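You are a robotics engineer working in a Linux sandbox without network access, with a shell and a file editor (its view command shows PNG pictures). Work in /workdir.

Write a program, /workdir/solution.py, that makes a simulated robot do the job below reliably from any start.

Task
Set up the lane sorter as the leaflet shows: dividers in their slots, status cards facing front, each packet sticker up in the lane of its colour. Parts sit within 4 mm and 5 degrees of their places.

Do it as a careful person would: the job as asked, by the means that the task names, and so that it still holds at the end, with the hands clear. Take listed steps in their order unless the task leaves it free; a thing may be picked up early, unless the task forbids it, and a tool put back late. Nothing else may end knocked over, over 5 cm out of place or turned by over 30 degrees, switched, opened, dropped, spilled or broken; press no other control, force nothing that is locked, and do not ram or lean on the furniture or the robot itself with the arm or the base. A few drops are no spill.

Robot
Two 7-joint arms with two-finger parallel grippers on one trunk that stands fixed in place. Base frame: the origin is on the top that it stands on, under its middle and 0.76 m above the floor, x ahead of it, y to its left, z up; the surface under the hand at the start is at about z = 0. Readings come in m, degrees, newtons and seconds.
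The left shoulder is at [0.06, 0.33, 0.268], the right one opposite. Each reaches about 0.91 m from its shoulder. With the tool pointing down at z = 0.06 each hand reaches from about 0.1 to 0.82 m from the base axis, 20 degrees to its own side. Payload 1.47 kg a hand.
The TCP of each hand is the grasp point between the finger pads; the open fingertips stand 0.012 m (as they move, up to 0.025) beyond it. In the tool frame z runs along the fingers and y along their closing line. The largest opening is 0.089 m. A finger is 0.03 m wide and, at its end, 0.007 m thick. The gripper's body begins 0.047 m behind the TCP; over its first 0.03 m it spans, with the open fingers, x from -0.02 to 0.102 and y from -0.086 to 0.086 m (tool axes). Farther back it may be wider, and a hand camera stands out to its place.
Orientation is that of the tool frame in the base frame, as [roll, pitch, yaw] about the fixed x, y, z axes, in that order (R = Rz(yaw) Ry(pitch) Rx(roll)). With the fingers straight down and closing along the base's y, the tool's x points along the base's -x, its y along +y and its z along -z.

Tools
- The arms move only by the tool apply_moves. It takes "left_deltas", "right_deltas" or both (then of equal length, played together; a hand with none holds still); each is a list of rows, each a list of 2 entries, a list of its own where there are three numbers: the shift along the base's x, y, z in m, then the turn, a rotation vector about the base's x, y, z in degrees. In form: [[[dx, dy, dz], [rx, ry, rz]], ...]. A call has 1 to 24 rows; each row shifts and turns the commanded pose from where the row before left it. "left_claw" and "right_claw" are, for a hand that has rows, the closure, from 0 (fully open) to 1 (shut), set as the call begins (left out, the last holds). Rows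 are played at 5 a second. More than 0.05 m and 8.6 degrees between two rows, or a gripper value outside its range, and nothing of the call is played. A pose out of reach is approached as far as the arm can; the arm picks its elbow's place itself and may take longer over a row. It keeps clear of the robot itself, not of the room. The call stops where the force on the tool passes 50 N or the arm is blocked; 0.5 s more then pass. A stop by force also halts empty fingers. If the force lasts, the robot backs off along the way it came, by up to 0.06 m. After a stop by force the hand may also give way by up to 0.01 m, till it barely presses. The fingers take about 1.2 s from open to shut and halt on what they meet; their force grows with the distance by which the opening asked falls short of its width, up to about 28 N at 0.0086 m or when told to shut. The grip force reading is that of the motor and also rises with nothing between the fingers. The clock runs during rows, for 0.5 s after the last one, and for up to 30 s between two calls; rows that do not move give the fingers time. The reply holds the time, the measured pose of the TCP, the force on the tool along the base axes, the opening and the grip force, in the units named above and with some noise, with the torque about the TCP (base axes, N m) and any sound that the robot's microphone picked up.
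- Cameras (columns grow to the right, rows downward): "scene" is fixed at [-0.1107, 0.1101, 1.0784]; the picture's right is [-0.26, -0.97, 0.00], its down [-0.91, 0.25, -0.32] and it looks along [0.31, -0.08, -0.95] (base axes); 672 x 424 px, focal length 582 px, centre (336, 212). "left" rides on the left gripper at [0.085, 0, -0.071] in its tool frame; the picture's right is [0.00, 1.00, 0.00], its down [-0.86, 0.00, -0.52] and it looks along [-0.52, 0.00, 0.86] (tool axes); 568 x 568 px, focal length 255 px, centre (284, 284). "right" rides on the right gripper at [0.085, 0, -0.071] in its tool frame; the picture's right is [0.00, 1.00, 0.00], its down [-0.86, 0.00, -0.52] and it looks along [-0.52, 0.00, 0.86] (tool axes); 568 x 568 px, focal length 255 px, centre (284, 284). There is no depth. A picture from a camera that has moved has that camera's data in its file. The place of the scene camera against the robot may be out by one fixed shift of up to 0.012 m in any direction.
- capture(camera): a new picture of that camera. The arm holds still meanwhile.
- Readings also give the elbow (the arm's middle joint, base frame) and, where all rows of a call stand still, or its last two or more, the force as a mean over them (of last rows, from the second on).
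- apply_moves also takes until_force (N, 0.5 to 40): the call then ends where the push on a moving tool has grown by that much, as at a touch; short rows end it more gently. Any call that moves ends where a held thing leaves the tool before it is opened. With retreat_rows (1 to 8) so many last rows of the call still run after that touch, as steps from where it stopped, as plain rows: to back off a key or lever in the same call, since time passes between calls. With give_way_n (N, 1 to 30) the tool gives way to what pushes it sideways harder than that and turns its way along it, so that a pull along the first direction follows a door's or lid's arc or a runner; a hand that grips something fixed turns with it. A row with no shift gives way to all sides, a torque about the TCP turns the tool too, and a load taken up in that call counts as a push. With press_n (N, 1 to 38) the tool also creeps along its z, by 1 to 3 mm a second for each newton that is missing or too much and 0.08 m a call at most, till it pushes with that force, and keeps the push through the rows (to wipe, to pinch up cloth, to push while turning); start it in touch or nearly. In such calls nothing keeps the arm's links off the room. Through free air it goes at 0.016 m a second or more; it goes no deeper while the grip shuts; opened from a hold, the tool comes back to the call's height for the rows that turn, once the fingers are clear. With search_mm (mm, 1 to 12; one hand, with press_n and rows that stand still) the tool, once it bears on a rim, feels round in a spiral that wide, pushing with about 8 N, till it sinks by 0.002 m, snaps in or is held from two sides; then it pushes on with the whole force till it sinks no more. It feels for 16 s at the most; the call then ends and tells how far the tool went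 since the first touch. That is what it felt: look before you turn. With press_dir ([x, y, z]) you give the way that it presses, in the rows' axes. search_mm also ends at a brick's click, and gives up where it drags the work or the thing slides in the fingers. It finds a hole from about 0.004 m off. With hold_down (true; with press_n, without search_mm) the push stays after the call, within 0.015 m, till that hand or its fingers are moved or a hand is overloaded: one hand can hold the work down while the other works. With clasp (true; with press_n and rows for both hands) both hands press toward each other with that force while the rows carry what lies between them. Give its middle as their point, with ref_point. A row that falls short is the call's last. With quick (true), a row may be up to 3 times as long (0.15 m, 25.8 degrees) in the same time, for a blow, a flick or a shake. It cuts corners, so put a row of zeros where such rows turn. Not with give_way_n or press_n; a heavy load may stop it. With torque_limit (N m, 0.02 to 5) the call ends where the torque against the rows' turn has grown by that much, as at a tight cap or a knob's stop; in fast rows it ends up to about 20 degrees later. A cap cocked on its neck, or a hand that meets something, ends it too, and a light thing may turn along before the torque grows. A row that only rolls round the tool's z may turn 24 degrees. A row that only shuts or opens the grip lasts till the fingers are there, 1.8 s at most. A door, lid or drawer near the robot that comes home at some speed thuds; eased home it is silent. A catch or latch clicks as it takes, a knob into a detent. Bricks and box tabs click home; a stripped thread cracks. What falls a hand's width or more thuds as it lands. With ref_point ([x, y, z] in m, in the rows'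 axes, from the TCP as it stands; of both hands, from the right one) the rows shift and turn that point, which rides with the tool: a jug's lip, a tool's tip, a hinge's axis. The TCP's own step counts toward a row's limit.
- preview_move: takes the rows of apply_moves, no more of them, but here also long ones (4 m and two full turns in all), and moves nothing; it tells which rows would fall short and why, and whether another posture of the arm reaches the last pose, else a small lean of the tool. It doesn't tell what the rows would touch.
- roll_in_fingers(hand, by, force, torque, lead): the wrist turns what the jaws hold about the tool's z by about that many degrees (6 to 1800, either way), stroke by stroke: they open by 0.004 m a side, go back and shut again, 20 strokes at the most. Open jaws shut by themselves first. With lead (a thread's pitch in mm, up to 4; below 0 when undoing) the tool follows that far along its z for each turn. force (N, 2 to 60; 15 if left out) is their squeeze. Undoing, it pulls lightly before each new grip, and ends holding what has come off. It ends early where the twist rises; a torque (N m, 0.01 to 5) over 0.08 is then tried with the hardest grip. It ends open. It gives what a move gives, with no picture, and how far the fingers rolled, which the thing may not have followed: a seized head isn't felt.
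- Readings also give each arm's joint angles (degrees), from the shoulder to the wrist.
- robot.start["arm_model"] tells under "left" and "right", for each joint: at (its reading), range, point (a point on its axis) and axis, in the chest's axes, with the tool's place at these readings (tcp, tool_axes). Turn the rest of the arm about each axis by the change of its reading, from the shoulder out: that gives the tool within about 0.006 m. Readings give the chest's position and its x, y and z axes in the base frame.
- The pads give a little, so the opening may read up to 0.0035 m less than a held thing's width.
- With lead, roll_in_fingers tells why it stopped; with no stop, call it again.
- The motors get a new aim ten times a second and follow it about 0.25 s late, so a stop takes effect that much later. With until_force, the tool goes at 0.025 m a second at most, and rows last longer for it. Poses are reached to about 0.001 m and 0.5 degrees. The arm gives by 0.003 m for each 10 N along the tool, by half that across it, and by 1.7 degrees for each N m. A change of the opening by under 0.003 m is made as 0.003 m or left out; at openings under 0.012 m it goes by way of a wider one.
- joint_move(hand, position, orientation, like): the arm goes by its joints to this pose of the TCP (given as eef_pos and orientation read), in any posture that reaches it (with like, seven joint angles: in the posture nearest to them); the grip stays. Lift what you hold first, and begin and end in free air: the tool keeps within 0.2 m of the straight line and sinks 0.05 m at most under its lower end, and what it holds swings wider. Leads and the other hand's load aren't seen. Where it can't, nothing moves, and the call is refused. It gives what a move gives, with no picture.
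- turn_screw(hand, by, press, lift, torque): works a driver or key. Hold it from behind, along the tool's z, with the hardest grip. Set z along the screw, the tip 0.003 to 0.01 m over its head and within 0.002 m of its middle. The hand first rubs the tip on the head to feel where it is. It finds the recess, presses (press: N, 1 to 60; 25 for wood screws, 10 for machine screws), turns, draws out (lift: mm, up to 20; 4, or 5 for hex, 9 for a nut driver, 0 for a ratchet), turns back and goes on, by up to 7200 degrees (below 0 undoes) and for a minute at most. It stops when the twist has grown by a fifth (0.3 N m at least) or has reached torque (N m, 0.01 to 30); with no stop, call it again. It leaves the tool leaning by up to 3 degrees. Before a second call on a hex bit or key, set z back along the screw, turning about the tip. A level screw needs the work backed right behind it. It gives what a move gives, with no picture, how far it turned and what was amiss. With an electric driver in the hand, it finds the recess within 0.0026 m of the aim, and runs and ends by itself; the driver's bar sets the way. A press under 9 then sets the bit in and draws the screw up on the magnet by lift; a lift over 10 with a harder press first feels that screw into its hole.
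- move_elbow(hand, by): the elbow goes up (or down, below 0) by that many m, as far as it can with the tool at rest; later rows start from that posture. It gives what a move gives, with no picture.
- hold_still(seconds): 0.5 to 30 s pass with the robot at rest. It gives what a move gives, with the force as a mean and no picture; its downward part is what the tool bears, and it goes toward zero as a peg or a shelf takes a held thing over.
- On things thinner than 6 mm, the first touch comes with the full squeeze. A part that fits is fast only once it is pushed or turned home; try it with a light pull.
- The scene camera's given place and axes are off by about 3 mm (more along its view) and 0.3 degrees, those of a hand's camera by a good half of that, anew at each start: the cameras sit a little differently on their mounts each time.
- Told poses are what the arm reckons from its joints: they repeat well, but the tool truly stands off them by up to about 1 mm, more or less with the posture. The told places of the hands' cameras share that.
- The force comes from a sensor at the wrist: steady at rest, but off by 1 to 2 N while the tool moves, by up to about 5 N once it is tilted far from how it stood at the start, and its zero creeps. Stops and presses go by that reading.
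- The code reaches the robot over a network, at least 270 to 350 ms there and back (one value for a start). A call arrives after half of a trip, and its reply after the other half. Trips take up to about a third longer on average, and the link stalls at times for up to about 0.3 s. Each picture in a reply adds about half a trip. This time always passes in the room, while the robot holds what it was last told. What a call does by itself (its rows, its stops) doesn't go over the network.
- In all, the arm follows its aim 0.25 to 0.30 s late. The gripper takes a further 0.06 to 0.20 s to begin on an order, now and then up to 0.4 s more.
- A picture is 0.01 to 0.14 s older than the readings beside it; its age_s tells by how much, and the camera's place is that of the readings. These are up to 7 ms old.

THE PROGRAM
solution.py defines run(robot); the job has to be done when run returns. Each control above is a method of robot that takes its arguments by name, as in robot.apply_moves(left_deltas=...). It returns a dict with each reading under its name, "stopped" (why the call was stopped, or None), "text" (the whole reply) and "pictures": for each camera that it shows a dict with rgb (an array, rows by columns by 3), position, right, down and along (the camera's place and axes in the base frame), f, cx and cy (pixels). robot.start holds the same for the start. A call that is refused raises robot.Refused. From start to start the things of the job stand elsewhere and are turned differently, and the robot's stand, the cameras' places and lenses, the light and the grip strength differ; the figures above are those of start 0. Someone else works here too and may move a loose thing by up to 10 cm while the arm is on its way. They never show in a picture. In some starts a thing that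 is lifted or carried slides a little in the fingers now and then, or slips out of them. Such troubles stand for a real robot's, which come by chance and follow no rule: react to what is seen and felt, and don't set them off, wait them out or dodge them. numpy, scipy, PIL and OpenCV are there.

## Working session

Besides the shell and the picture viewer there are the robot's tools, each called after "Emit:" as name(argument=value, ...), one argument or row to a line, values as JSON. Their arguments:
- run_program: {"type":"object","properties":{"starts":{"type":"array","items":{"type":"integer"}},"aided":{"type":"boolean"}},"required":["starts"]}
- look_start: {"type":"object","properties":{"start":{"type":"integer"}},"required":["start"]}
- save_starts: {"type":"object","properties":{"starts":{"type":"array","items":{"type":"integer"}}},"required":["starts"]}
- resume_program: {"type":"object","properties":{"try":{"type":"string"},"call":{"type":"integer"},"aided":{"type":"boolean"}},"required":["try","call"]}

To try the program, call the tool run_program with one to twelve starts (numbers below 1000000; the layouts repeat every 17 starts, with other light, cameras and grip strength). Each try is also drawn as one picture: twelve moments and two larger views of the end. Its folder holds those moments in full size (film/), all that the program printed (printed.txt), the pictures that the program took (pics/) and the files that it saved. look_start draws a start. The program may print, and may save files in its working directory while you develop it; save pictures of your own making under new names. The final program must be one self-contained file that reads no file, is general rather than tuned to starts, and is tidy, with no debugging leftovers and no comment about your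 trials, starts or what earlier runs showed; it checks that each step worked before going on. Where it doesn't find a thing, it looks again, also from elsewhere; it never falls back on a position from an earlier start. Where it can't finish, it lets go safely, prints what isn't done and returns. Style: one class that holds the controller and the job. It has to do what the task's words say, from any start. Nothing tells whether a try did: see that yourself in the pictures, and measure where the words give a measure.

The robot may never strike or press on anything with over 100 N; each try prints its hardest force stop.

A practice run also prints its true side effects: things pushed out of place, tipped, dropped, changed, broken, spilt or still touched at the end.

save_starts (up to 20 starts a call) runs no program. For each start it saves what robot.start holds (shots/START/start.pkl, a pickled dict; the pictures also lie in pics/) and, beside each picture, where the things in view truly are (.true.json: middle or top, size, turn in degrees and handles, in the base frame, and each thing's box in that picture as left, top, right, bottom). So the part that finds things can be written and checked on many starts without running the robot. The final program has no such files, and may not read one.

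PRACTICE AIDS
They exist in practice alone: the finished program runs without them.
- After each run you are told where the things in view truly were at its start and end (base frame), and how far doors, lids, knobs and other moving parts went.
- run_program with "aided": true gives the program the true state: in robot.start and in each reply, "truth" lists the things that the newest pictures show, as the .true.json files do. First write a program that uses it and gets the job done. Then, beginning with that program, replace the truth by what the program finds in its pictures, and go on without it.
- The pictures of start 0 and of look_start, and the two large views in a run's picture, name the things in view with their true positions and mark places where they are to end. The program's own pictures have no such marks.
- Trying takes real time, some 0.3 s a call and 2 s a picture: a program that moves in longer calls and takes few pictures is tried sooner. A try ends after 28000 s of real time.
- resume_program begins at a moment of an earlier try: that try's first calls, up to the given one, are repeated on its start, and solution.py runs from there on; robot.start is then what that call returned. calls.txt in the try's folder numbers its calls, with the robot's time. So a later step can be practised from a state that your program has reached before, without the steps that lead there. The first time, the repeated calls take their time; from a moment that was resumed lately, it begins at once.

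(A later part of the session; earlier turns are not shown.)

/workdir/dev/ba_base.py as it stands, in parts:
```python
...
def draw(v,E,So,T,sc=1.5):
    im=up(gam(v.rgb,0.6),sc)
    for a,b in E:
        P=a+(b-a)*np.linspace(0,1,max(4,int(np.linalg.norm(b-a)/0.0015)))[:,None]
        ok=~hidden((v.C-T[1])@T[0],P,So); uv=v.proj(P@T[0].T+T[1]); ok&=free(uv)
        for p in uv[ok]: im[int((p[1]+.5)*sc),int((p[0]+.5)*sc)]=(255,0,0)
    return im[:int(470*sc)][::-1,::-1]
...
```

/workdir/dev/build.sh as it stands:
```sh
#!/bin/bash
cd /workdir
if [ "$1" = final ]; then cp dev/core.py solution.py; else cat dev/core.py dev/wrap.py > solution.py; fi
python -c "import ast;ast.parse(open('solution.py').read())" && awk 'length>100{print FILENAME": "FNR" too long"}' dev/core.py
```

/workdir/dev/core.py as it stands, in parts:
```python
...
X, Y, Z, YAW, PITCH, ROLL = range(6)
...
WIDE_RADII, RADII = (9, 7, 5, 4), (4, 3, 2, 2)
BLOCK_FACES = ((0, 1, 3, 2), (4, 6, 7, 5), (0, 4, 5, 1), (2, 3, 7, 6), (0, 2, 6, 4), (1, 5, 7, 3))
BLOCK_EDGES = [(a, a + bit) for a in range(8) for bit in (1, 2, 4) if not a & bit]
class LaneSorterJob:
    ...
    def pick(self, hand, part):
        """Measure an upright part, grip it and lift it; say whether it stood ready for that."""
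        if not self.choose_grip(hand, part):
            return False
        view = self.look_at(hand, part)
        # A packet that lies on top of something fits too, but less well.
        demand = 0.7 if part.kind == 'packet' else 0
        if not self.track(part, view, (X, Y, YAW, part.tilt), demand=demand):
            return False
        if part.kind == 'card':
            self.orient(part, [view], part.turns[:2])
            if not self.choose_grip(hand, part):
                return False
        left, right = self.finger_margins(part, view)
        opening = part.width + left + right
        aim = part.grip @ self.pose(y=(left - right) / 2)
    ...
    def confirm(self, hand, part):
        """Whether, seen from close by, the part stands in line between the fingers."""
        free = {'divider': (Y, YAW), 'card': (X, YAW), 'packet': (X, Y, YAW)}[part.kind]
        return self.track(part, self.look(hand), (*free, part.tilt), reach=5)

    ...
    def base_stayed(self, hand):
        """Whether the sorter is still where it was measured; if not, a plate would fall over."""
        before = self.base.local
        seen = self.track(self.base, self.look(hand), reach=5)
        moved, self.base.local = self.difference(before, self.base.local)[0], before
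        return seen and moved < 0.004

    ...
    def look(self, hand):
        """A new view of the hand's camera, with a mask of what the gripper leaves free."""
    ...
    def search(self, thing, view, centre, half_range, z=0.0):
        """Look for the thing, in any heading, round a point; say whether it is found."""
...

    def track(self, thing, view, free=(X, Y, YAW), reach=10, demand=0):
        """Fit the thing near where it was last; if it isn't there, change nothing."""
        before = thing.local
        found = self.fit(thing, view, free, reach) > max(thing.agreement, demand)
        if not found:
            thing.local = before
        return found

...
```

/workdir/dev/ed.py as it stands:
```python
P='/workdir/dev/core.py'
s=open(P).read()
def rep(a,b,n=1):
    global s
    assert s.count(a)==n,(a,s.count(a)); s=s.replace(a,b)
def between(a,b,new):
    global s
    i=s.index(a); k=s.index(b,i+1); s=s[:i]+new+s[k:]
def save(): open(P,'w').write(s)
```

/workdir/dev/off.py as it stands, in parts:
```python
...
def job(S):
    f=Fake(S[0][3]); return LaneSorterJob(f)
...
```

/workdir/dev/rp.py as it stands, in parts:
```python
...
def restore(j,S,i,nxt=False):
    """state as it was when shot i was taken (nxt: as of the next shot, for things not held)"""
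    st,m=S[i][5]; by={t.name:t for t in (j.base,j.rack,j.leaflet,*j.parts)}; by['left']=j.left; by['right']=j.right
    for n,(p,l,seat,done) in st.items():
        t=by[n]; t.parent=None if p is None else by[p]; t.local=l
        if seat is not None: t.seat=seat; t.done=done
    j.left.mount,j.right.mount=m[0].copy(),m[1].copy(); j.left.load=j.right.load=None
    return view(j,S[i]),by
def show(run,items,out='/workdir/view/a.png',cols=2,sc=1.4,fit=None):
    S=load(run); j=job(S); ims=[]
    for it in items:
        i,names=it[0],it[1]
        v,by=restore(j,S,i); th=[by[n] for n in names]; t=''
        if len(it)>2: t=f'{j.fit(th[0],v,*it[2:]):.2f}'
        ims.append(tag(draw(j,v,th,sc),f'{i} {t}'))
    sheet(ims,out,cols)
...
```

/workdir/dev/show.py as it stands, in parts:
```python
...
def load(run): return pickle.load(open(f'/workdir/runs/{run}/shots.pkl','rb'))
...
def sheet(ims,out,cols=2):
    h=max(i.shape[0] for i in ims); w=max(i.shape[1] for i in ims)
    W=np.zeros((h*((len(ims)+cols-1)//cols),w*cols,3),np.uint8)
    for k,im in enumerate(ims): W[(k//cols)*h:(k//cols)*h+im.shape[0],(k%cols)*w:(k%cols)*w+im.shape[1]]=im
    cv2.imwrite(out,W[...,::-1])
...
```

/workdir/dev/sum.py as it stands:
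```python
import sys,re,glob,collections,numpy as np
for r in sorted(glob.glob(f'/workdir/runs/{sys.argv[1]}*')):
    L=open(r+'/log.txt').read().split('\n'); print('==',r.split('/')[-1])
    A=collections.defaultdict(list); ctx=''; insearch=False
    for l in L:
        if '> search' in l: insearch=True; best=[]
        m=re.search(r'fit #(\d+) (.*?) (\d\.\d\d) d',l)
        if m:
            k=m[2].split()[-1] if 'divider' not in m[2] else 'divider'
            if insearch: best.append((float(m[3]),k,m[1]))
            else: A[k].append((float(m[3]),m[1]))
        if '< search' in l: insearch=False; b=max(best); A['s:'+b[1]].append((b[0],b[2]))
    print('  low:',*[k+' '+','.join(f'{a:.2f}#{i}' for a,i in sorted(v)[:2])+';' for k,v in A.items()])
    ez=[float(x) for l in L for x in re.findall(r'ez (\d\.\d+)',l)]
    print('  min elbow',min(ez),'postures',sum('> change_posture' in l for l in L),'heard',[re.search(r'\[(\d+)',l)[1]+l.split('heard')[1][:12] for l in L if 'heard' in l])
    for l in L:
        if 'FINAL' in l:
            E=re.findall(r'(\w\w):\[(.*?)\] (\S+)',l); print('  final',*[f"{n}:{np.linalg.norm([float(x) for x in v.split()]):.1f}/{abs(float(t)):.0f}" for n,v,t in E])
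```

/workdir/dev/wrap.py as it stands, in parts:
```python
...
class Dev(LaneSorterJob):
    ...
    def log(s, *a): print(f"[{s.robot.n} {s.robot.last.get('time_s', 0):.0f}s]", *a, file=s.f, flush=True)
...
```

```bash
cd /workdir; python dev/sum.py 044 | grep -v "^  low" | cut -c1-170; grep -n -m1 -A14 "> install divider 1" runs/044_start111/log.txt >/dev/null; awk '/> install divider 1/,/> install divider 2/' runs/044_start111/log.txt | grep -E "divider|pick|PREVIEW|seek" | sed 's/  */ /g' | cut -c1-150 | head -40
```

```text
== 044_start100
  min elbow 0.42 postures 0 heard []
  final d1:0.5/0 d2:0.3/0 d3:0.1/0 yc:1.4/0 bc:0.6/0 gc:0.8/0 rc:0.1/0 rp:0.8/1 yp:0.8/0 gp:0.6/0 bp:0.5/0
== 044_start101
  min elbow 0.35 postures 0 heard []
  final d1:0.8/0 d2:1.7/0 d3:0.1/0 yc:1.2/0 bc:1.4/0 gc:1.3/0 rc:0.3/0 rp:1.6/0 yp:2.0/0 gp:1.3/0 bp:0.8/0
== 044_start102
  min elbow 0.38 postures 0 heard []
  final d1:1.7/0 d2:1.0/0 d3:1.0/0 yc:0.5/0 bc:0.6/0 gc:0.9/0 rc:0.7/0 rp:2.2/0 yp:1.2/0 gp:0.9/0 bp:0.6/0
== 044_start103
  min elbow 0.38 postures 0 heard []
  final d1:0.1/0 d2:0.2/0 d3:1.9/0 yc:0.4/0 bc:0.6/0 gc:0.9/0 rc:0.7/0 rp:1.1/0 yp:1.4/0 gp:0.5/0 bp:1.1/0
== 044_start104
  min elbow 0.43 postures 0 heard []
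  final d1:0.7/0 d2:1.0/0 d3:0.5/0 yc:1.3/0 bc:0.8/0 gc:1.2/0 rc:1.7/0 rp:1.0/0 yp:0.7/0 gp:1.4/0 bp:0.2/0
== 044_start105
  min elbow 0.45 postures 0 heard []
  final d1:0.4/0 d2:0.1/0 d3:0.6/0 yc:0.8/0 bc:0.8/0 gc:0.2/0 rc:1.0/0 rp:0.7/0 yp:0.7/0 gp:0.6/0 bp:1.6/0
== 044_start106
  min elbow 0.32 postures 0 heard []
  final d1:0.9/0 d2:1.0/0 d3:0.3/0 yc:0.3/0 bc:0.5/1 gc:0.4/0 rc:1.4/0 rp:1.4/1 yp:1.5/0 gp:1.8/0 bp:1.4/0
== 044_start107
  min elbow 0.4 postures 0 heard []
  final d1:1.2/0 d2:0.1/0 d3:0.3/0 yc:1.2/0 bc:0.9/1 gc:1.8/0 rc:1.0/0 rp:1.2/0 yp:1.9/0 gp:1.4/0 bp:0.7/1
== 044_start108
  min elbow 0.36 postures 0 heard []
  final d1:0.4/0 d2:1.0/0 d3:1.4/0 yc:1.1/0 bc:0.6/0 gc:0.8/0 rc:1.1/0 rp:0.8/0 yp:0.7/0 gp:1.1/0 bp:1.1/0
== 044_start109
  min elbow 0.38 postures 0 heard []
  final d1:0.9/0 d2:0.9/0 d3:0.4/0 yc:2.5/1 bc:2.0/1 gc:0.8/0 rc:1.4/1 rp:1.1/0 yp:1.8/1 gp:1.2/0 bp:0.6/1
== 044_start110
  min elbow 0.35 postures 0 heard []
  final d1:0.3/0 d2:1.0/0 d3:0.8/0 yc:0.6/0 bc:0.7/0 gc:0.4/0 rc:1.9/0 rp:3.0/0 yp:1.3/0 gp:1.7/0 bp:1.5/0
== 044_start111
  min elbow 0.39 postures 0 heard []
  final d1:1.1/179 d2:0.5/1 d3:1.2/1 yc:2.2/0 bc:1.6/1 gc:0.3/0 rc:0.8/0 rp:1.0/0 yp:1.9/0 gp:1.2/0 bp:1.8/0
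[37 61s] > install divider 1
[37 61s] > seek left rack
[45 77s] fit #9 divider 3 0.86 d [ 0.1 -0.1 0. -0. 0. 0. ] err [ 0.3 -0.5 -0.5] -0.0
[45 77s] fit #9 divider 2 0.68 d [ 0. -0.1 0. -0. 0. 0. ] err [ 0.3 -0.5 -0.5] -0.0
[45 77s] fit #9 divider 1 0.82 d [ 0.2 0.2 0. -0.1 0. 0. ] err [ 0.5 -0.2 -0.5] -0.1
[45 77s] > pick left divider 1
[51 81s] fit #10 divider 1 0.86 d [ 0. 0.1 0. 0. 0. -0. ] err [ 0.5 -0.2 -0.5] -0.0
[56 86s] fit #11 divider 1 0.86 d [ 0. 0. 0. 0. 0. -0.] err [ 0.5 -0.1 -0.5] 0.0
[59 91s] fit #12 divider 1 0.39 d [ 0. 0.1 -0. 0. -0. 0.1] err [ 0.5 -0.1 -0.5] 0.1
[59 91s] > seek left rack
[68 107s] fit #14 divider 3 0.88 d [-0. 0.1 0. -0.1 0. 0. ] err [ 0.2 -0.4 -0.5] -0.0
[68 107s] fit #14 divider 2 0.67 d [-0.1 0.1 0. -0.1 0. 0. ] err [ 0.2 -0.5 -0.5] 0.0
[68 107s] fit #14 divider 1 0.76 d [-0.7 0.3 0. -0.1 0. 0. ] err [-0.4 -0.3 -0.5] 0.0
[68 107s] > pick left divider 1
[74 111s] fit #15 divider 1 0.85 d [ 0.5 0.3 0. -0.1 0. 0.1] err [ 0.1 -0.1 -0.5] -0.0
[79 116s] fit #16 divider 1 0.89 d [ 0. -0.1 0. 0.1 0. 0. ] err [ 0.1 -0.2 -0.5] 0.1
[82 121s] fit #17 divider 1 0.48 d [-0. -0.3 0. -0. 0. -0.2] err [ 0.1 -0.3 -0.5] 0.1
[82 121s] > seek left rack
[91 137s] fit #19 divider 3 0.76 d [-0.1 -0.1 0. -0. 0. 0. ] err [-0. -0.7 -0.5] -0.0
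[91 137s] fit #19 divider 2 0.68 d [-0.1 -0.1 0. -0. 0. 0. ] err [ 0. -0.7 -0.5] -0.0
[91 137s] fit #19 divider 1 0.74 d [-0.2 0.2 0. -0.1 0. 0. ] err [-0. -0.5 -0.5] -0.0
[91 137s] > pick left divider 1
[97 141s] fit #20 divider 1 0.81 d [-0. 0.3 0. -0. 0. 0.1] err [-0. -0.2 -0.5] -0.1
[102 147s] fit #21 divider 1 0.85 d [ 0. -0.6 -0. 0. 0. -0.5] err [-0. -0.5 -0.5] -0.0
[105 151s] fit #22 divider 1 0.38 d [ 0. 0.4 -0. 0. -0. 0.2] err [-0. -0.2 -0.5] -0.0
[105 151s] > find_fallen left divider 1
[118 167s] > take_up left divider 1
[127 193s] > place left divider 1
[140 212s] > check left divider 1
[145 217s] > is_seated divider 1 
[145 217s] fit #28 divider 1 0.89 d [-0. 0. -1.4 0. 0.6 0. ] err [ 0.4 0.3 -1.4] 179.5
[145 217s] > install divider 2
```

```bash
cd /workdir; python dev/sum.py 044 | grep "^  low" | cut -c1-230; cd dev; python - <<'E'
from rp import *
show('044_start111',[(11,['divider 1']),(12,['divider 1'])],sc=1.3)
E
```

```text
  low: s:base 0.99#0; base 0.36#5,0.59#6; s:leaflet 0.92#4; s:rack 0.83#8; rack 0.49#9; card 0.70#30,0.72#48; divider 0.87#9,0.91#10; s:packet 0.15#53,0.15#53; packet 0.62#66,0.71#55;
  low: s:base 0.99#0; base 0.78#56,0.79#7; s:leaflet 1.00#4; s:rack 0.83#8,0.98#37; rack 0.54#9,0.78#38; card 0.69#30,0.80#35; divider 0.70#82,0.92#9; s:packet 0.20#58,0.20#58; packet 0.59#60,0.80#71;
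  low: s:base 1.00#0; base 0.43#5,0.63#2; s:leaflet 0.67#4; s:rack 0.85#8,1.00#49; rack 0.78#9,0.99#50; card 0.68#50,0.73#53; divider 0.77#82,0.91#12; s:packet 0.10#63,0.14#58; packet 0.66#60,0.79#71;
  low: s:base 1.00#0; base 0.80#51,0.86#7; s:leaflet 0.72#4; s:rack 0.97#8; rack 0.51#9; card 0.69#30,0.72#48; divider 0.70#75,0.71#76; s:packet 0.18#53,0.18#58; packet 0.45#55,0.81#54;
  low: s:base 0.98#0; base 0.47#7,0.72#50; s:leaflet 0.73#4; s:rack 0.72#8; rack 0.49#9; card 0.71#48,0.81#30; divider 0.64#24,0.70#12; s:packet 0.11#53,0.13#58; packet 0.50#55,0.74#66;
  low: s:base 0.62#0; base 0.38#1,0.51#2; s:leaflet 0.72#4; s:rack 0.85#8,1.00#49; rack 0.49#9,0.99#50; card 0.66#42,0.78#50; divider 0.90#82,0.91#10; s:packet 0.15#58,0.19#63; packet 0.67#60,0.71#71;
  low: s:base 0.99#0; base 0.77#51,0.88#2; s:leaflet 0.75#4; s:rack 0.83#8; rack 0.79#9; card 0.78#48,0.79#30; divider 0.68#76,0.77#75; s:packet 0.10#53,0.18#58; packet 0.57#55,0.76#66;
  low: s:base 0.68#0; base 0.77#57,0.79#56; s:leaflet 0.83#4; s:rack 0.98#8; rack 0.81#9; card 0.57#35,0.66#41; divider 0.70#82,0.89#12; s:packet 0.15#59,0.19#59; packet 0.63#61,0.79#72;
  low: s:base 1.00#0; base 0.36#60,0.88#14; s:leaflet 0.94#4; s:rack 0.87#19,0.96#8; rack 0.47#21,0.60#20; card 0.03#20,0.07#20; divider 0.04#20,0.04#21; s:packet 0.12#64,0.14#69; packet 0.61#66,0.78#77;
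  low: s:base 0.89#0; base 0.77#6,0.78#51; s:leaflet 0.83#4; s:rack 0.95#8; rack 0.52#9; card 0.72#30,0.74#35; divider 0.76#76,0.92#9; s:packet 0.19#58,0.20#53; packet 0.66#55,0.70#66;
  low: s:base 0.99#0; base 0.90#6,0.95#56; s:leaflet 0.87#4; s:rack 0.95#8; rack 0.69#9; card 0.87#30,0.91#48; divider 0.68#75,0.70#75; s:packet 0.15#53,0.33#58; packet 0.62#55,0.80#66;
  low: s:base 1.00#0; base 0.40#45,0.75#47; s:leaflet 0.95#4; s:rack 0.81#18,0.87#13; rack 0.50#9,0.68#14; card 0.78#56,0.84#49; divider 0.38#22,0.39#12; s:packet 0.15#67,0.19#67; packet 0.63#69,0.75#80;
```

View /workdir/view/a.png

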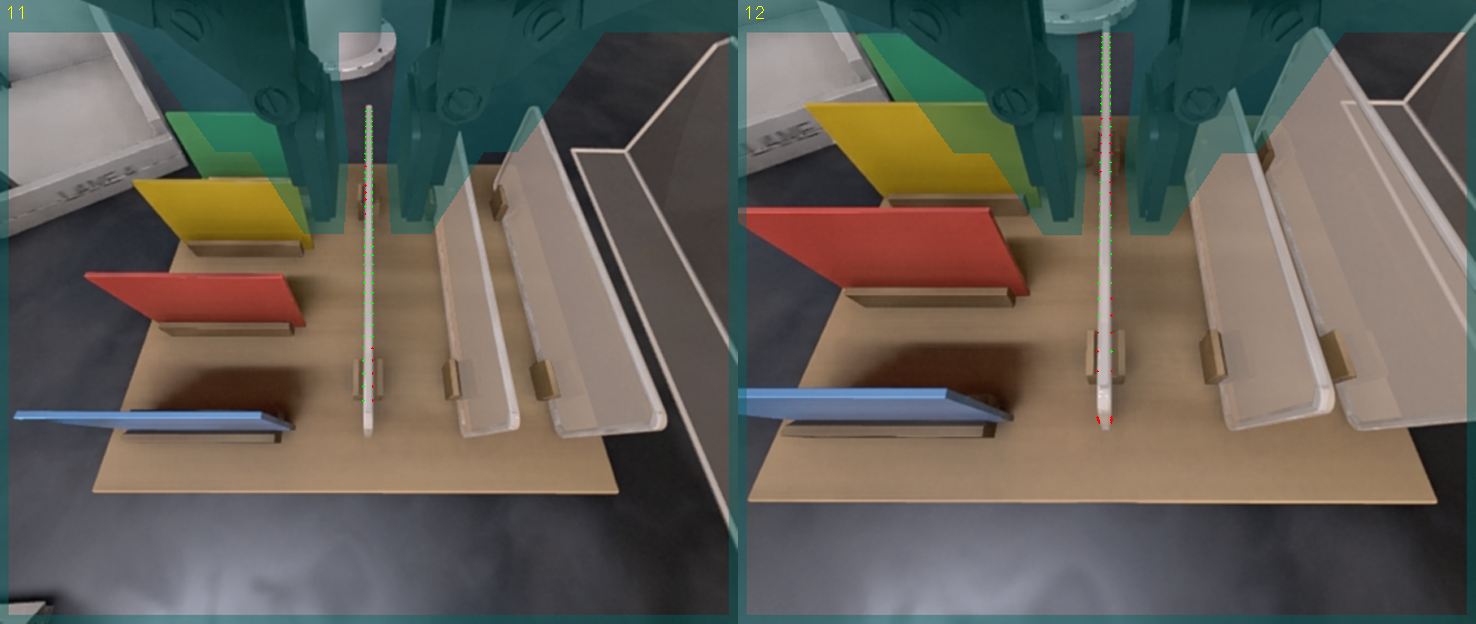

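```bash
cd /workdir; grep -E "fit #5[345] red" runs/044_start103/log.txt | tail -4 | cut -c1-150; grep -E "fit #(5|6|7|60|45) sorter" runs/044_start1{00,08,11}/log.txt | sed 's/  */ /g' | cut -c1-150; cd dev; python - <<'E'
from rp import *
S=load('044_start103'); j=job(S); ims=[]
v,by=restore(j,S,55); ims.append(draw(j,v,[by['red packet']],1.3))
S=load('044_start108'); j=job(S)
v,by=restore(j,S,60); ims.append(draw(j,v,[j.base],1.3))
sheet(ims,'/workdir/view/a.png',2)
E
cd ..; python - <<'E'
import re,glob
# scores of the two confirm fits in each pick
import collections
A=collections.defaultdict(list)
for f in sorted(glob.glob('runs/0[1-4]*/log.txt')):
    L=open(f).read().split('\n')
    for i,l in enumerate(L):
        m=re.search(r'> pick \w+ (.*)',l)
        if not m: continue
        n=m[1].strip(); sc=[]
        for k in L[i+1:i+200]:
            if re.search(r'> (place|put_back|find_fallen)',k): break
            mm=re.search(r'fit #(\d+) '+n+r' (\d\.\d\d) d.*err \[(.*?)\]',k)
            if mm: sc.append((float(mm[2]),max(abs(float(x)) for x in mm[3].split()),f[5:17],mm[1]))
        for q,s in enumerate(sc[:3]): A[(n.split()[0] if 'divider' in n else n.split()[1],q)].append(s)
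for k,v in sorted(A.items()):
    good=sorted(s[0] for s in v if s[1]<4); bad=sorted((s[0],round(s[1])) for s in v if s[1]>=4)
    print(k,len(good),good[:6],'BAD',bad[-10:])
E
```

```text
[305 407s]      fit #53 red packet 1.00 d [ 1.   0.  -0.4 -0.1  0.   0. ] err [ 0.1  0.1 -0.3] -0.3
[310 415s]      fit #54 red packet 0.81 d [ 0.3  0.1 -0.1  0.   0.   0. ] err [ 0.5  0.2 -0.4] -0.3
[313 419s]      fit #55 red packet 0.45 d [ 0.4 -0.3 -0.6  0.1  0.   0. ] err [ 0.9 -0.1 -1. ] -0.2
runs/044_start100/log.txt:[37 59s] fit #5 sorter base 0.36 d [ 0.9 -0.9 0. 0.3 0. 0. ] err [ 1.5 -0.9 -0.5] 0.1
runs/044_start100/log.txt:[37 59s] fit #6 sorter base 0.59 d [ 1.1 -2.1 0. 0. 0. 0. ] err [ 1.7 -2.1 -0.5] -0.2
runs/044_start100/log.txt:[37 59s] fit #7 sorter base 0.84 d [-0.7 -1.5 0. 0.1 0. 0. ] err [-0.1 -1.5 -0.5] -0.1
runs/044_start100/log.txt:[257 345s] fit #45 sorter base 0.98 d [-0. 0.2 0. -0.1 0. 0. ] err [-0. 0.3 -0.5] -0.0
runs/044_start108/log.txt:[37 61s] fit #5 sorter base 0.98 d [ 0.3 -1.8 0. 0.3 0. 0. ] err [ 0.6 -2.3 -0.5] 0.2
runs/044_start108/log.txt:[37 61s] fit #6 sorter base 0.99 d [0.9 0.5 0. 0.5 0. 0. ] err [ 1.3 0. -0.5] 0.4
runs/044_start108/log.txt:[37 61s] fit #7 sorter base 0.99 d [-0.5 1.5 0. 0.4 0. 0. ] err [-0.2 1.1 -0.5] 0.3
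runs/044_start108/log.txt:[338 441s] fit #60 sorter base 0.36 d [ 0.1 -0.4 0. -0.1 0. 0. ] err [-1. -1.4 -0.5] 0.2
runs/044_start111/log.txt:[37 61s] fit #5 sorter base 0.81 d [ 1.1 -0.9 0. 0.1 0. 0. ] err [ 0.6 -0. -0.5] -0.5
runs/044_start111/log.txt:[37 61s] fit #6 sorter base 1.00 d [ 0.5 -1.2 0. 0.1 0. 0. ] err [-0.1 -0.4 -0.5] -0.5
runs/044_start111/log.txt:[37 61s] fit #7 sorter base 0.78 d [ 0.3 -1.2 0. 0.1 0. 0. ] err [-0.2 -0.3 -0.5] -0.6
runs/044_start111/log.txt:[243 346s] fit #45 sorter base 0.40 d [-0.1 -0. 0. 0.1 0. 0. ] err [ 0.1 -0.2 -0.5] -0.5
('card', 0) 230 [0.36, 0.5, 0.51, 0.51, 0.56, 0.67] BAD [(0.16, 104), (0.47, 126), (0.51, 5), (0.58, 165), (0.72, 68), (0.96, 4)]
('card', 1) 228 [0.57, 0.64, 0.64, 0.64, 0.66, 0.66] BAD [(0.52, 70), (0.56, 165), (0.89, 4), (1.0, 5)]
('card', 2) 227 [0.52, 0.57, 0.57, 0.64, 0.65, 0.65] BAD [(0.54, 165), (0.76, 70), (0.82, 4), (0.95, 5)]
('divider', 0) 239 [0.68, 0.68, 0.73, 0.78, 0.79, 0.81] BAD [(0.02, 228), (0.03, 312), (0.03, 312), (0.03, 312), (0.07, 213), (0.08, 336), (0.08, 336), (0.09, 216), (0.12, 336), (1.0, 8)]
('divider', 1) 239 [0.79, 0.84, 0.84, 0.85, 0.86, 0.86] BAD [(1.0, 8)]
('divider', 2) 239 [0.38, 0.39, 0.48, 0.56, 0.64, 0.64] BAD [(1.0, 8)]
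('packet', 0) 279 [0.88, 0.88, 0.88, 0.88, 0.89, 0.89] BAD [(0.61, 34), (0.62, 51), (0.64, 6), (0.66, 6), (0.67, 6), (0.71, 4), (0.74, 4), (0.74, 56), (0.78, 5), (0.79, 5)]
('packet', 1) 272 [0.53, 0.59, 0.64, 0.64, 0.66, 0.68] BAD [(0.03, 24), (0.03, 70), (0.03, 89), (0.04, 41), (0.07, 21), (0.24, 4), (0.24, 4), (0.24, 4), (0.24, 4), (0.48, 34)]
('packet', 2) 242 [0.32, 0.35, 0.39, 0.45, 0.45, 0.48] BAD []
```

View /workdir/view/a.png

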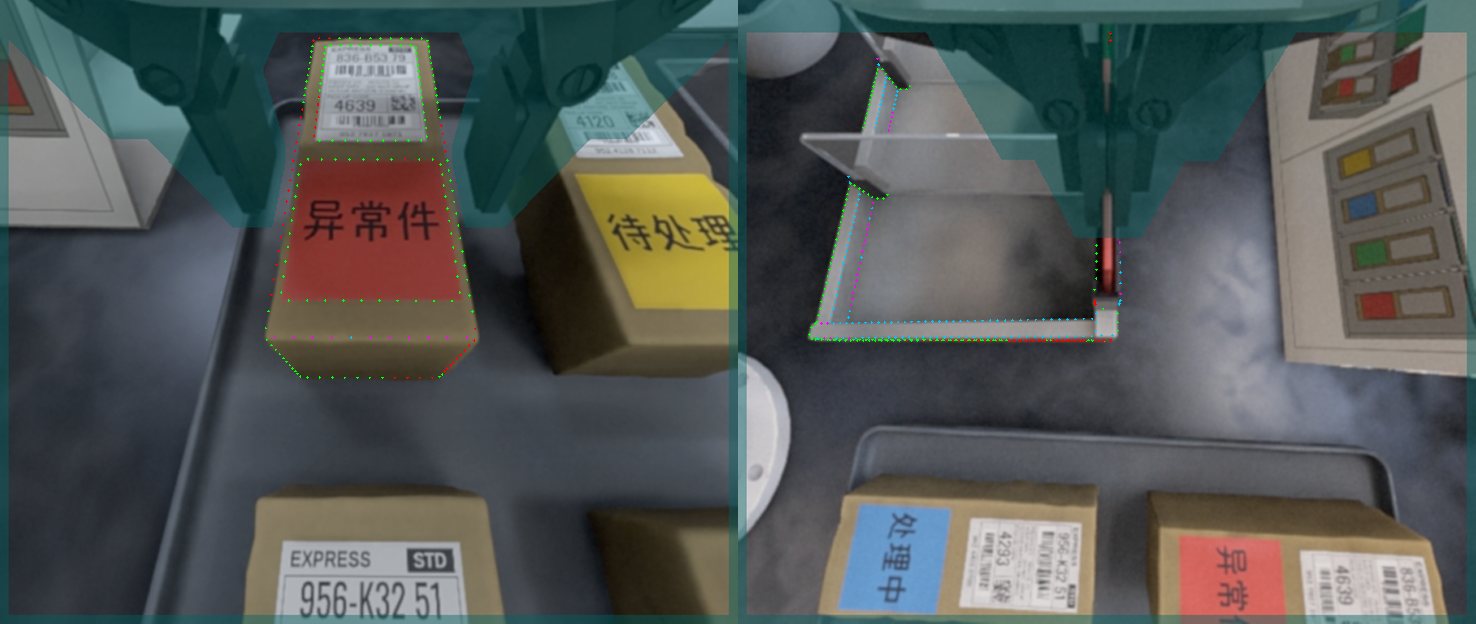

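```bash
cd /workdir; grep -E "fit #[0-9]+ \w+ card 0.(52|76|72|47) .*err" runs/0[1-4]*/log.txt | awk -F'err' '{n=split($2,a,/[][ ]+/); m=0; for(i=2;i<=4;i++){v=a[i]<0?-a[i]:a[i]; if(v>m)m=v}; if(m>30)print}' | sed 's/  */ /g' | cut -c1-170 | head; cd dev; python - <<'E'
import ed; from ed import *
rep("def track(self, thing, view, free=(X, Y, YAW), reach=10, demand=0):","def track(self, thing, view, free=(X, Y, YAW), reach=10, demand=None):")
rep("> max(thing.agreement, demand)","> (demand or thing.agreement)")
rep("demand = 0.7 if part.kind == 'packet' else 0\n","demand = 0.7 if part.kind == 'packet' else None\n")
rep("return self.track(part, self.look(hand), (*free, part.tilt), reach=5)","return self.track(part, self.look(hand), (*free, part.tilt), 5, CLOSE_UP_AGREEMENT)")
rep("seen = self.track(self.base, self.look(hand), reach=5)","seen = self.track(self.base, self.look(hand), reach=5, demand=CLOSE_UP_AGREEMENT)")
rep("""BLOCK_FACES =""","""# From close by, small faults of a model show, and fewer of its edges are met.
CLOSE_UP_AGREEMENT = 0.27
BLOCK_FACES =""")
save()
E
cd ..; python - <<'E'
import re,glob,collections
# real slips: kind, phase, height
for f in sorted(glob.glob('runs/0[0-4]*/log.txt')):
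    L=open(f).read().split('\n'); cur=''
    for i,l in enumerate(L):
        m=re.search(r'> install (.*)',l)
        if m: cur=m[1]
        if 'held thing left' in l:
            prev=[k for k in L[max(0,i-6):i] if ' go ' in k][-1:]
            g=lambda k:re.search(r'go (\w) \[(.*?)\] off \[(.*?)\]',k)
            a=g(l); z=float(a[2].split()[2])+float(a[3].split()[2])
            z0=g(prev[0])[2].split()[2] if prev else '?'
            print(f[5:-8],cur,'from z',z0,'at z',round(z),re.search(r'row \d+',l)[0])
E
```

```text
runs/037_start62/log.txt:[80 339s] fit #14 yellow card 0.76 d [-0.6 -0.2 0. -0.1 0. 0. ] err [ 1.5 164.2 38. ] -27.2
runs/037_start62/log.txt:[116 383s] fit #20 yellow card 0.76 d [ 0. -0. -0.6 0. 0. -1. ] err [-40.7 73.5 104.6] 0.0
runs/037_start62/log.txt:[184 470s] fit #32 blue card 0.72 d [ 3.9 -0.3 0. -0.9 0.6 0. ] err [-54. 68.4 24.4] 133.1
runs/037_start62/log.txt:[191 477s] fit #33 blue card 0.52 d [ 1.3 0. 0. 1.6 -1.2 0. ] err [-50.9 69.9 25.5] 134.7
runs/037_start62/log.txt:[194 482s] fit #34 blue card 0.76 d [0.1 0. 0. 0.1 0.1 0. ] err [-50.7 69.9 25.4] 134.7
runs/037_start62/log.txt:[222 518s] fit #38 blue card 0.47 d [0.5 0.5 0. 2.3 0.3 0. ] err [ -51.8 -126.3 89.7] 159.3
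runs/038_start62/log.txt:[216 567s] fit #39 yellow card 0.72 d [-0.3 0.2 0. -0.8 0. 0. ] err [-49.3 173.9 38. ] -23.6
runs/038_start62/log.txt:[353 791s] fit #63 blue card 0.76 d [0.1 1. 0. 0.2 0. 0. ] err [-207.9 245.2 37. ] 91.6
runs/038_start62/log.txt:[793 1569s] fit #143 red card 0.47 d [-3.3 1. 0. -3.1 0. 0. ] err [10.8 62.8 25. ] 17.1
runs/038_start62/log.txt:[950 1833s] fit #173 red card 0.52 d [-2.6 11.1 0. -0.1 0. 0. ] err [14.1 73.1 25. ] 18.2Traceback (most recent call last):
  File "<stdin>", line 11, in <module>
TypeError: 'NoneType' object is not subscriptable
```

```bash
cd /workdir; cat > dev/slips.py <<'E'
import re,glob,collections,sys
for f in sorted(glob.glob('/workdir/runs/%s*/log.txt'%(sys.argv[1] if len(sys.argv)>1 else ''))):
    L=open(f).read().split('\n'); cur=''
    for i,l in enumerate(L):
        m=re.search(r'> install (.*)',l)
        if m: cur=m[1]
        if 'held thing left' in l:
            g=lambda k:re.search(r'go (\w) \[(.*?)\] off \[(.*?)\]',k)
            a=g(l)
            if not a: continue
            z=float(a[2].split()[2])+float(a[3].split()[2])
            prev=[k for k in L[max(0,i-6):i] if g(k)][-1:]
            z0=g(prev[0])[2].split()[2] if prev else '?'
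            r=re.search(r'row \d+',l)
            print(f[5:-8],cur,'from z',z0,'at z',round(z),r and r[0])
E
python dev/slips.py
```

```text
dir/runs/013_start34 yellow packet from z 83. at z 211 row 4
dir/runs/014_start18 divider 2 from z 75. at z 110 row 3
dir/runs/014_start18 divider 3 from z 110. at z 112 row 1
dir/runs/014_start21 divider 2 from z 75. at z 110 row 3
dir/runs/014_start21 divider 2 from z 220. at z 219 row 11
dir/runs/014_start21 divider 2 from z 220. at z 220 row 7
dir/runs/014_start29 divider 2 from z 75. at z 110 row 3
dir/runs/014_start31 blue card from z 72. at z 107 row 3
dir/runs/015_start24 divider 3 from z 110. at z 111 row 1
dir/runs/015_start35 yellow card from z 71. at z 107 row 3
dir/runs/015_start46 divider 1 from z 110. at z 112 row 1
dir/runs/017_start41 divider 1 from z 220. at z 220 row 11
dir/runs/017_start62 red card from z 107. at z 118 row 1
dir/runs/017_start64 divider 2 from z 75. at z 110 row 3
dir/runs/017_start64 green packet from z 48. at z 83 row 3
dir/runs/017_start72 divider 2 from z 220. at z 221 row 10
dir/runs/018_start3  from z 220. at z 219 row 5
dir/runs/018_start9  from z 220. at z 220 row 4
dir/runs/021_start1 divider 1 from z 75. at z 110 row 3
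dir/runs/021_start1 divider 1 from z 220. at z 221 row 1
dir/runs/027_start41 divider 3 from z 220. at z 220 row 9
dir/runs/027_start41 divider 3 from z 220. at z 225 row 1
dir/runs/027_start41 blue packet from z 45. at z 80 row 3
dir/runs/027_start64 green packet from z 83. at z 219 row 4
dir/runs/027_start64 green packet from z 49. at z 84 row 3
dir/runs/027_start72 divider 2 from z 220. at z 220 row 11
dir/runs/034_start63 blue packet from z 71. at z 142 row 3
dir/runs/038_start62 yellow card from z 72. at z 108 row 3
dir/runs/040_start62 yellow card from z 21. at z 25 row 1
dir/runs/040_start62 blue card from z 23. at z 27 row 1
dir/runs/040_start62 blue card from z 23. at z 27 row 1
dir/runs/042_start11 divider 3 from z 102. at z 47 row 12
dir/runs/042_start14 divider 3 from z 220. at z 292 row 14
dir/runs/043_start11 divider 1 from z 110. at z 219 row 3
dir/runs/043_start11 divider 1 from z 75. at z 110 row 3
dir/runs/043_start11 divider 1 from z 220. at z 220 row 11
dir/runs/043_start11 divider 1 from z 150. at z 220 row 2
dir/runs/043_start11 divider 1 from z 400. at z 221 row 7
dir/runs/044_start101 blue card from z 72. at z 106 row 3
dir/runs/044_start102 red card from z 72. at z 108 row 3
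dir/runs/044_start105 red card from z 72. at z 106 row 3
dir/runs/044_start108 divider 2 from z 220. at z 220 row 2
```

```bash
cd /workdir; grep -il "warn" runs/*/printed.txt | head; dev/build.sh final; python -m pyflakes solution.py 2>&1 | head; python -m pycodestyle --max-line-length=100 solution.py 2>&1 | head -5; sed -n '/def take_up/,/def side_grip/p;/def drag_clear/,/def best_way/p' solution.py; rm -f runs/044*/shots.pkl
```

```text
runs/038_start62/printed.txt
runs/040_start62/printed.txt
python3.13: No module named pyflakes
python3.13: No module named pycodestyle
    def take_up(self, hand, part):
        """Lift a fallen part; return the hand that in the end holds it from its top."""
        middle = part.local @ part.middle
        if part.lie is None or self.difference(part.lie.middle, middle)[0] > 0.005:
            part.lie = Record(middle=middle, grips=0, pulls=[])
        way = self.best_way(hand, self.ways_up(part))
        if way is None and part.kind == 'card':
            raise RuntimeError('it cannot be taken by its faces')
        if way is None or (part.lie.grips > len(part.lie.pulls) and part.kind != 'card'):
            self.drag_clear(hand, part)
            raise RuntimeError('it needed more room')
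        hand = way.hand
        part.lie.grips += 1
        self.reach_down(hand, way.goal, way.opening)
        self.move(hand, hand.local @ self.pose(z=way.advance))
        self.grasp(hand, part, way.span)
        home, part.lie = part.origin, None
        part.grip, part.origin = way.grip, Record(parent=None, local=part.local)
        self.take_on(hand, part)
        self.move(hand, self.pose(z=0.03) @ hand.local @ self.pose(z=0.03), step=0.01)
        for _ in range(2):
            if part.kind == 'packet' and part.doubts:
                self.show(hand, part)
        while part.local[Z, Z] < 0.5:
            hand = self.hand_over(hand, part)
        if part.kind == 'divider':
            # Either end may go to the front.
            part.local = min(part.local @ part.turns[:2], key=lambda local: self.strain(
                hand, self.base.local @ part.seat @ np.linalg.inv(local)))
        part.grip, part.origin = np.linalg.inv(part.local), home or part.origin
        if part.kind == 'packet' and part.grip[X, X] < 0:
            part.origin = Record(parent=self.base, local=part.seat @ part.turns[1])
            raise RuntimeError('it is held the wrong way round')
        return hand

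    def side_grip(self, part, turn, along):
    def drag_clear(self, hand, part):
        """Drag a fallen part toward more room, and not a way that it has already refused."""
        obstacles, rim = self.obstacles(part), self.carry(part.local, part.points[::3])
        walls = obstacles[obstacles[:, Z] > rim[:, Z].min() + 0.004, :2]
        middle = part.local @ part.middle

        def was_tried(shift):
            return any(heading @ shift > 0.6 * np.linalg.norm(shift) for heading in part.lie.pulls)

        def crowding(shift):
            gaps = [cdist(walls, rim[:, :2] + share * shift).min(1) for share in (0.5, 1)]
            return np.sum((np.array(gaps) + 0.004) ** -2)

        shifts = [self.pose(yaw=yaw)[:2, X] * length
                  for yaw, length in product(range(0, 360, 20), (0.015, 0.04))]
        pull = self.pose(*min(shifts, key=lambda shift: (was_tried(shift), crowding(shift))))
        part.lie.pulls.append(pull[:2, 3] / np.linalg.norm(pull[:2, 3]))
        ways = []
        rise = 1 / np.abs(2 * middle[Z, :3] / part.size).max()
        for share, yaw in product(np.linspace(-0.32, 0.32, 5), range(0, 360, 30)):
            spot = self.carry(middle, part.size * (share, 0, 0))
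            goal = self.pose(*spot, yaw) @ self.pose(z=rise + self.fingertip(0))
            room = min(self.headroom(end, 0, obstacles) for end in (goal, pull @ goal))
            if room > -0.001:
                ways.append(Record(cost=150 * abs(share) - 3000 * min(room, 0.01), goal=goal))
        way = self.best_way(hand, ways)
        if way is None:
            raise RuntimeError('there is no room to get at it')
        self.drag(way.hand, part, way.goal, pull)

    def best_way(self, hand, ways):
```

Emit:
look_start(
  start=112,
)

```text
time_s: 0.0
left_eef_pos: [0.4598, -0.0499, 0.2328]
left_orientation: [-179.9, 0.0, -180.0]
left_force: [0.0, 0.0, 0.0]
left_wrist_torque: [0.0, 0.0, 0.0]
left_finger_gap: 0.0889
left_grasp_force: 0.1
left_joint angles: [36.1, 15.6, 8.5, 96.6, -2.4, 67.9, -134.8]
left_elbow: [0.1601, 0.2481, 0.5359]
right_eef_pos: [0.6647, -0.3295, 0.2163]
right_orientation: [180.0, -0.1, 179.9]
right_force: [0.0, 0.0, 0.0]
right_wrist_torque: [0.0, 0.0, 0.0]
right_finger_gap: 0.0889
right_grasp_force: 0.2
right_joint angles: [-39.0, 39.6, 56.9, 80.8, -33.2, 77.3, -161.0]
right_elbow: [0.2499, -0.427, 0.476]
chest position: [0.0001, -0.0, 0.268]
chest axes: [[1.0, 0.0, 0.0], [0.0, 1.0, 0.0], [0.0, 0.0, 1.0]]
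pictures: runs/045_start112/pics/000_scene.png, runs/045_start112/pics/000_right.png, runs/045_start112/pics/000_left.png
```

View /workdir/runs/045_start112/pics/000_scene.png

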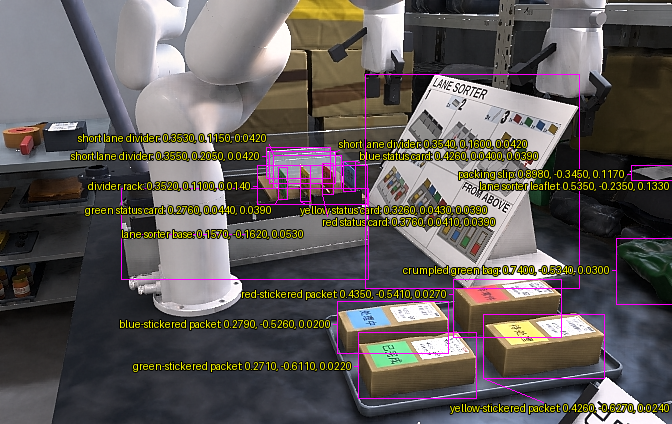

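```bash
cd /workdir; grep -i -A1 "warn" runs/040_start62/printed.txt runs/038_start62/printed.txt | cut -c1-250 | head
```

```text
runs/040_start62/printed.txt:solution.py:1534: UserWarning: Gimbal lock detected. Setting third angle to zero since it is not possible to uniquely determine all angles.
runs/040_start62/printed.txt-  s.log('  ' * s.depth, f'fallen #{views[0].index} {sc:.2f}', s.carry(np.linalg.inv(s.base.local) @ P, np.zeros(3)) * 1000, s.angles(np.linalg.inv(s.base.local) @ P), s.terr(part, T).rsplit(' ', 1)[0]); part.parent, part.
--
runs/038_start62/printed.txt:solution.py:1533: UserWarning: Gimbal lock detected. Setting third angle to zero since it is not possible to uniquely determine all angles.
runs/038_start62/printed.txt-  s.log('  ' * s.depth, f'fallen #{views[0].index} {sc:.2f}', s.carry(np.linalg.inv(s.base.local) @ P, np.zeros(3)) * 1000, s.angles(np.linalg.inv(s.base.local) @ P), s.terr(part, T).rsplit(' ', 1)[0]); part.parent, part.
```

Emit:
save_starts(
  starts=[10,27,44,61,112,129,146],
)

```text
start 10: the simulator could not run this start; take another
shots/27: start.pkl, pics/000_scene.true.json, pics/000_right.true.json, pics/000_left.true.json
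shots/44: start.pkl, pics/000_scene.true.json, pics/000_right.true.json, pics/000_left.true.json
shots/61: start.pkl, pics/000_scene.true.json, pics/000_right.true.json, pics/000_left.true.json
shots/112: start.pkl, pics/000_scene.true.json, pics/000_right.true.json, pics/000_left.true.json
shots/129: start.pkl, pics/000_scene.true.json, pics/000_right.true.json, pics/000_left.true.json
shots/146: start.pkl, pics/000_scene.true.json, pics/000_right.true.json, pics/000_left.true.json
```

```bash
cd /workdir; ls -d runs/*start10 runs/*start27 runs/*start44 runs/*start61 2>/dev/null; python - <<'E'
import pickle,glob,json
import numpy as np
for d in sorted(glob.glob('shots/*'),key=lambda d:int(d.split('/')[1])):
    try: s=pickle.load(open(d+'/start.pkl','rb'))
    except Exception as e: print(d,e); continue
    T={}
    for f in glob.glob(d+'/pics/*.true.json'):
        t=json.load(open(f)); t=t if isinstance(t,list) else t['things']
        T.update({x['name']:x for x in t})
    g=lambda n:(np.round(T[n]['centre'][:2],3).tolist(),round(T[n]['yaw'])) if n in T else None
    print(d[6:],np.round(s['left_eef_pos'],2),np.round(s['right_eef_pos'],2),g('lane sorter base'),g('lane sorter leaflet'),np.round(s['pictures']['scene']['position'],1))
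E
```

```text
0 [0.42 0.31 0.26] [ 0.38 -0.1   0.32] ([0.199, -0.021], -92) ([0.504, -0.038], -92) [-0.1  0.1  1.1]
1 [0.35 0.18 0.33] [ 0.43 -0.17  0.27] ([0.241, -0.033], -101) ([0.513, -0.041], -93) [-0.  -0.1  1.1]
2 [0.46 0.04 0.27] [ 0.41 -0.34  0.26] ([0.278, -0.149], -83) ([0.526, -0.121], -95) [0.  0.8 0.4]
3 [0.44 0.44 0.35] [ 0.46 -0.02  0.32] ([0.314, 0.071], -85) ([0.549, 0.065], -88) [0.  0.  1.1]
4 [0.36 0.15 0.32] [ 0.36 -0.16  0.35] ([0.259, -0.1], -81) ([0.571, -0.093], -92) [-0.   0.1  1.1]
5 [0.43 0.29 0.26] [ 0.39 -0.05  0.29] ([0.359, 0.014], -98) ([0.598, 0.031], -90) [-0.1  1.2  0.7]
6 [0.38 0.26 0.29] [ 0.38 -0.1   0.3 ] ([0.209, -0.049], -85) ([0.522, -0.031], -89) [-0.  -0.1  1.1]
7 [0.41 0.22 0.3 ] [ 0.38 -0.1   0.35] ([0.364, -0.039], -95) ([0.581, -0.03], -90) [-0.1 -0.   0.8]
8 [0.32 0.22 0.36] [ 0.39 -0.07  0.35] ([0.265, 0.018], -136) ([0.593, 0.002], -91) [-0.1  0.1  1.4]
9 [0.45 0.33 0.27] [ 0.39 -0.06  0.34] ([0.271, 0.013], 123) ([0.581, 0.035], -87) [-0.   0.1  1.1]
11 [0.42 0.2  0.25] [ 0.38 -0.07  0.29] ([0.232, -0.04], -63) ([0.531, -0.023], -88) [-0.1  0.   1.1]
12 [0.38 0.09 0.31] [ 0.39 -0.25  0.34] ([0.276, -0.091], -98) ([0.58, -0.069], -92) [-0.1 -0.   0.8]
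13 [0.36 0.34 0.34] [ 0.52 -0.06  0.34] ([0.199, 0.01], 99) ([0.513, 0.001], -101) [-0.   0.2  1.1]
14 [0.36 0.16 0.35] [ 0.36 -0.16  0.34] ([0.26, -0.043], 104) ([0.529, -0.006], -94) [-0.   0.1  1.1]
15 [0.39 0.51 0.32] [ 0.51 -0.    0.27] ([0.224, 0.056], -109) ([0.539, 0.055], -90) [-0.   0.8  0.8]
16 [0.38 0.27 0.32] [ 0.46 -0.08  0.28] ([0.223, 0.013], -67) ([0.576, 0.007], -83) [-0.   0.1  1.1]
27 [ 0.46 -0.01  0.34] [ 0.67 -0.33  0.22] ([0.157, -0.162], -176) ([0.535, -0.235], -90) [-0.1 -0.   0.8]
44 [ 0.46 -0.05  0.23] [ 0.19 -0.71  0.23] ([0.157, -0.162], -176) ([0.535, -0.235], -90) [-0.1 -0.1  1.1]
61 [ 0.46 -0.01  0.27] [ 0.43 -0.33  0.27] ([0.157, -0.162], -176) ([0.535, -0.235], -90) [-0.  -1.1  0.6]
112 [ 0.46 -0.05  0.23] [ 0.66 -0.33  0.22] ([0.157, -0.162], -176) ([0.535, -0.235], -90) [ 0.  -1.1  0.4]
129 [ 0.38 -0.08  0.32] [ 0.67 -0.33  0.22] ([0.157, -0.162], -176) ([0.535, -0.235], -90) [-0.1 -0.3  1.1]
146 [ 0.46 -0.05  0.23] [ 0.67 -0.33  0.22] ([0.157, -0.162], -176) ([0.535, -0.235], -90) [ 0.  -1.1  0.3]
```

```bash
cd /workdir; python - <<'E'
import cv2,numpy as np,json,glob
ims=[cv2.imread(f'shots/{n}/pics/000_scene.png') for n in (44,129,61,27)]
cv2.imwrite('view/a.png',np.vstack([np.hstack(ims[:2]),np.hstack(ims[2:])]))
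T={}
for n in (27,44,61,112,129,146):
  for f in glob.glob(f'shots/{n}/pics/*.true.json'):
    t=json.load(open(f)); t=t if isinstance(t,list) else t['things']
    T.update({(x['name'],round(x['centre'][0],2),round(x['centre'][1],2)):x for x in t})
for k,t in T.items(): print(k[0],t['centre'],t['size'],round(t['yaw']))
E
```

```text
lane sorter base [0.157, -0.162, 0.053] [0.396, 0.178, 0.105] -176
short lane divider [0.355, 0.205, 0.042] [0.003, 0.158, 0.065] -92
short lane divider [0.354, 0.16, 0.042] [0.003, 0.158, 0.065] -92
short lane divider [0.353, 0.115, 0.042] [0.003, 0.158, 0.065] -92
yellow status card [0.326, 0.043, 0.039] [0.078, 0.002, 0.06] -92
blue status card [0.426, 0.04, 0.039] [0.078, 0.002, 0.06] -92
green status card [0.276, 0.044, 0.039] [0.078, 0.002, 0.06] -92
red status card [0.376, 0.041, 0.039] [0.078, 0.002, 0.06] -92
yellow-stickered packet [0.426, -0.627, 0.024] [0.052, 0.124, 0.04] -96
blue-stickered packet [0.279, -0.526, 0.02] [0.05, 0.13, 0.031] -96
red-stickered packet [0.435, -0.541, 0.027] [0.048, 0.126, 0.046] -96
lane sorter leaflet [0.535, -0.235, 0.133] [0.42, 0.193, 0.265] -90Traceback (most recent call last):
  File "<stdin>", line 9, in <module>
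KeyError: 'size'
```

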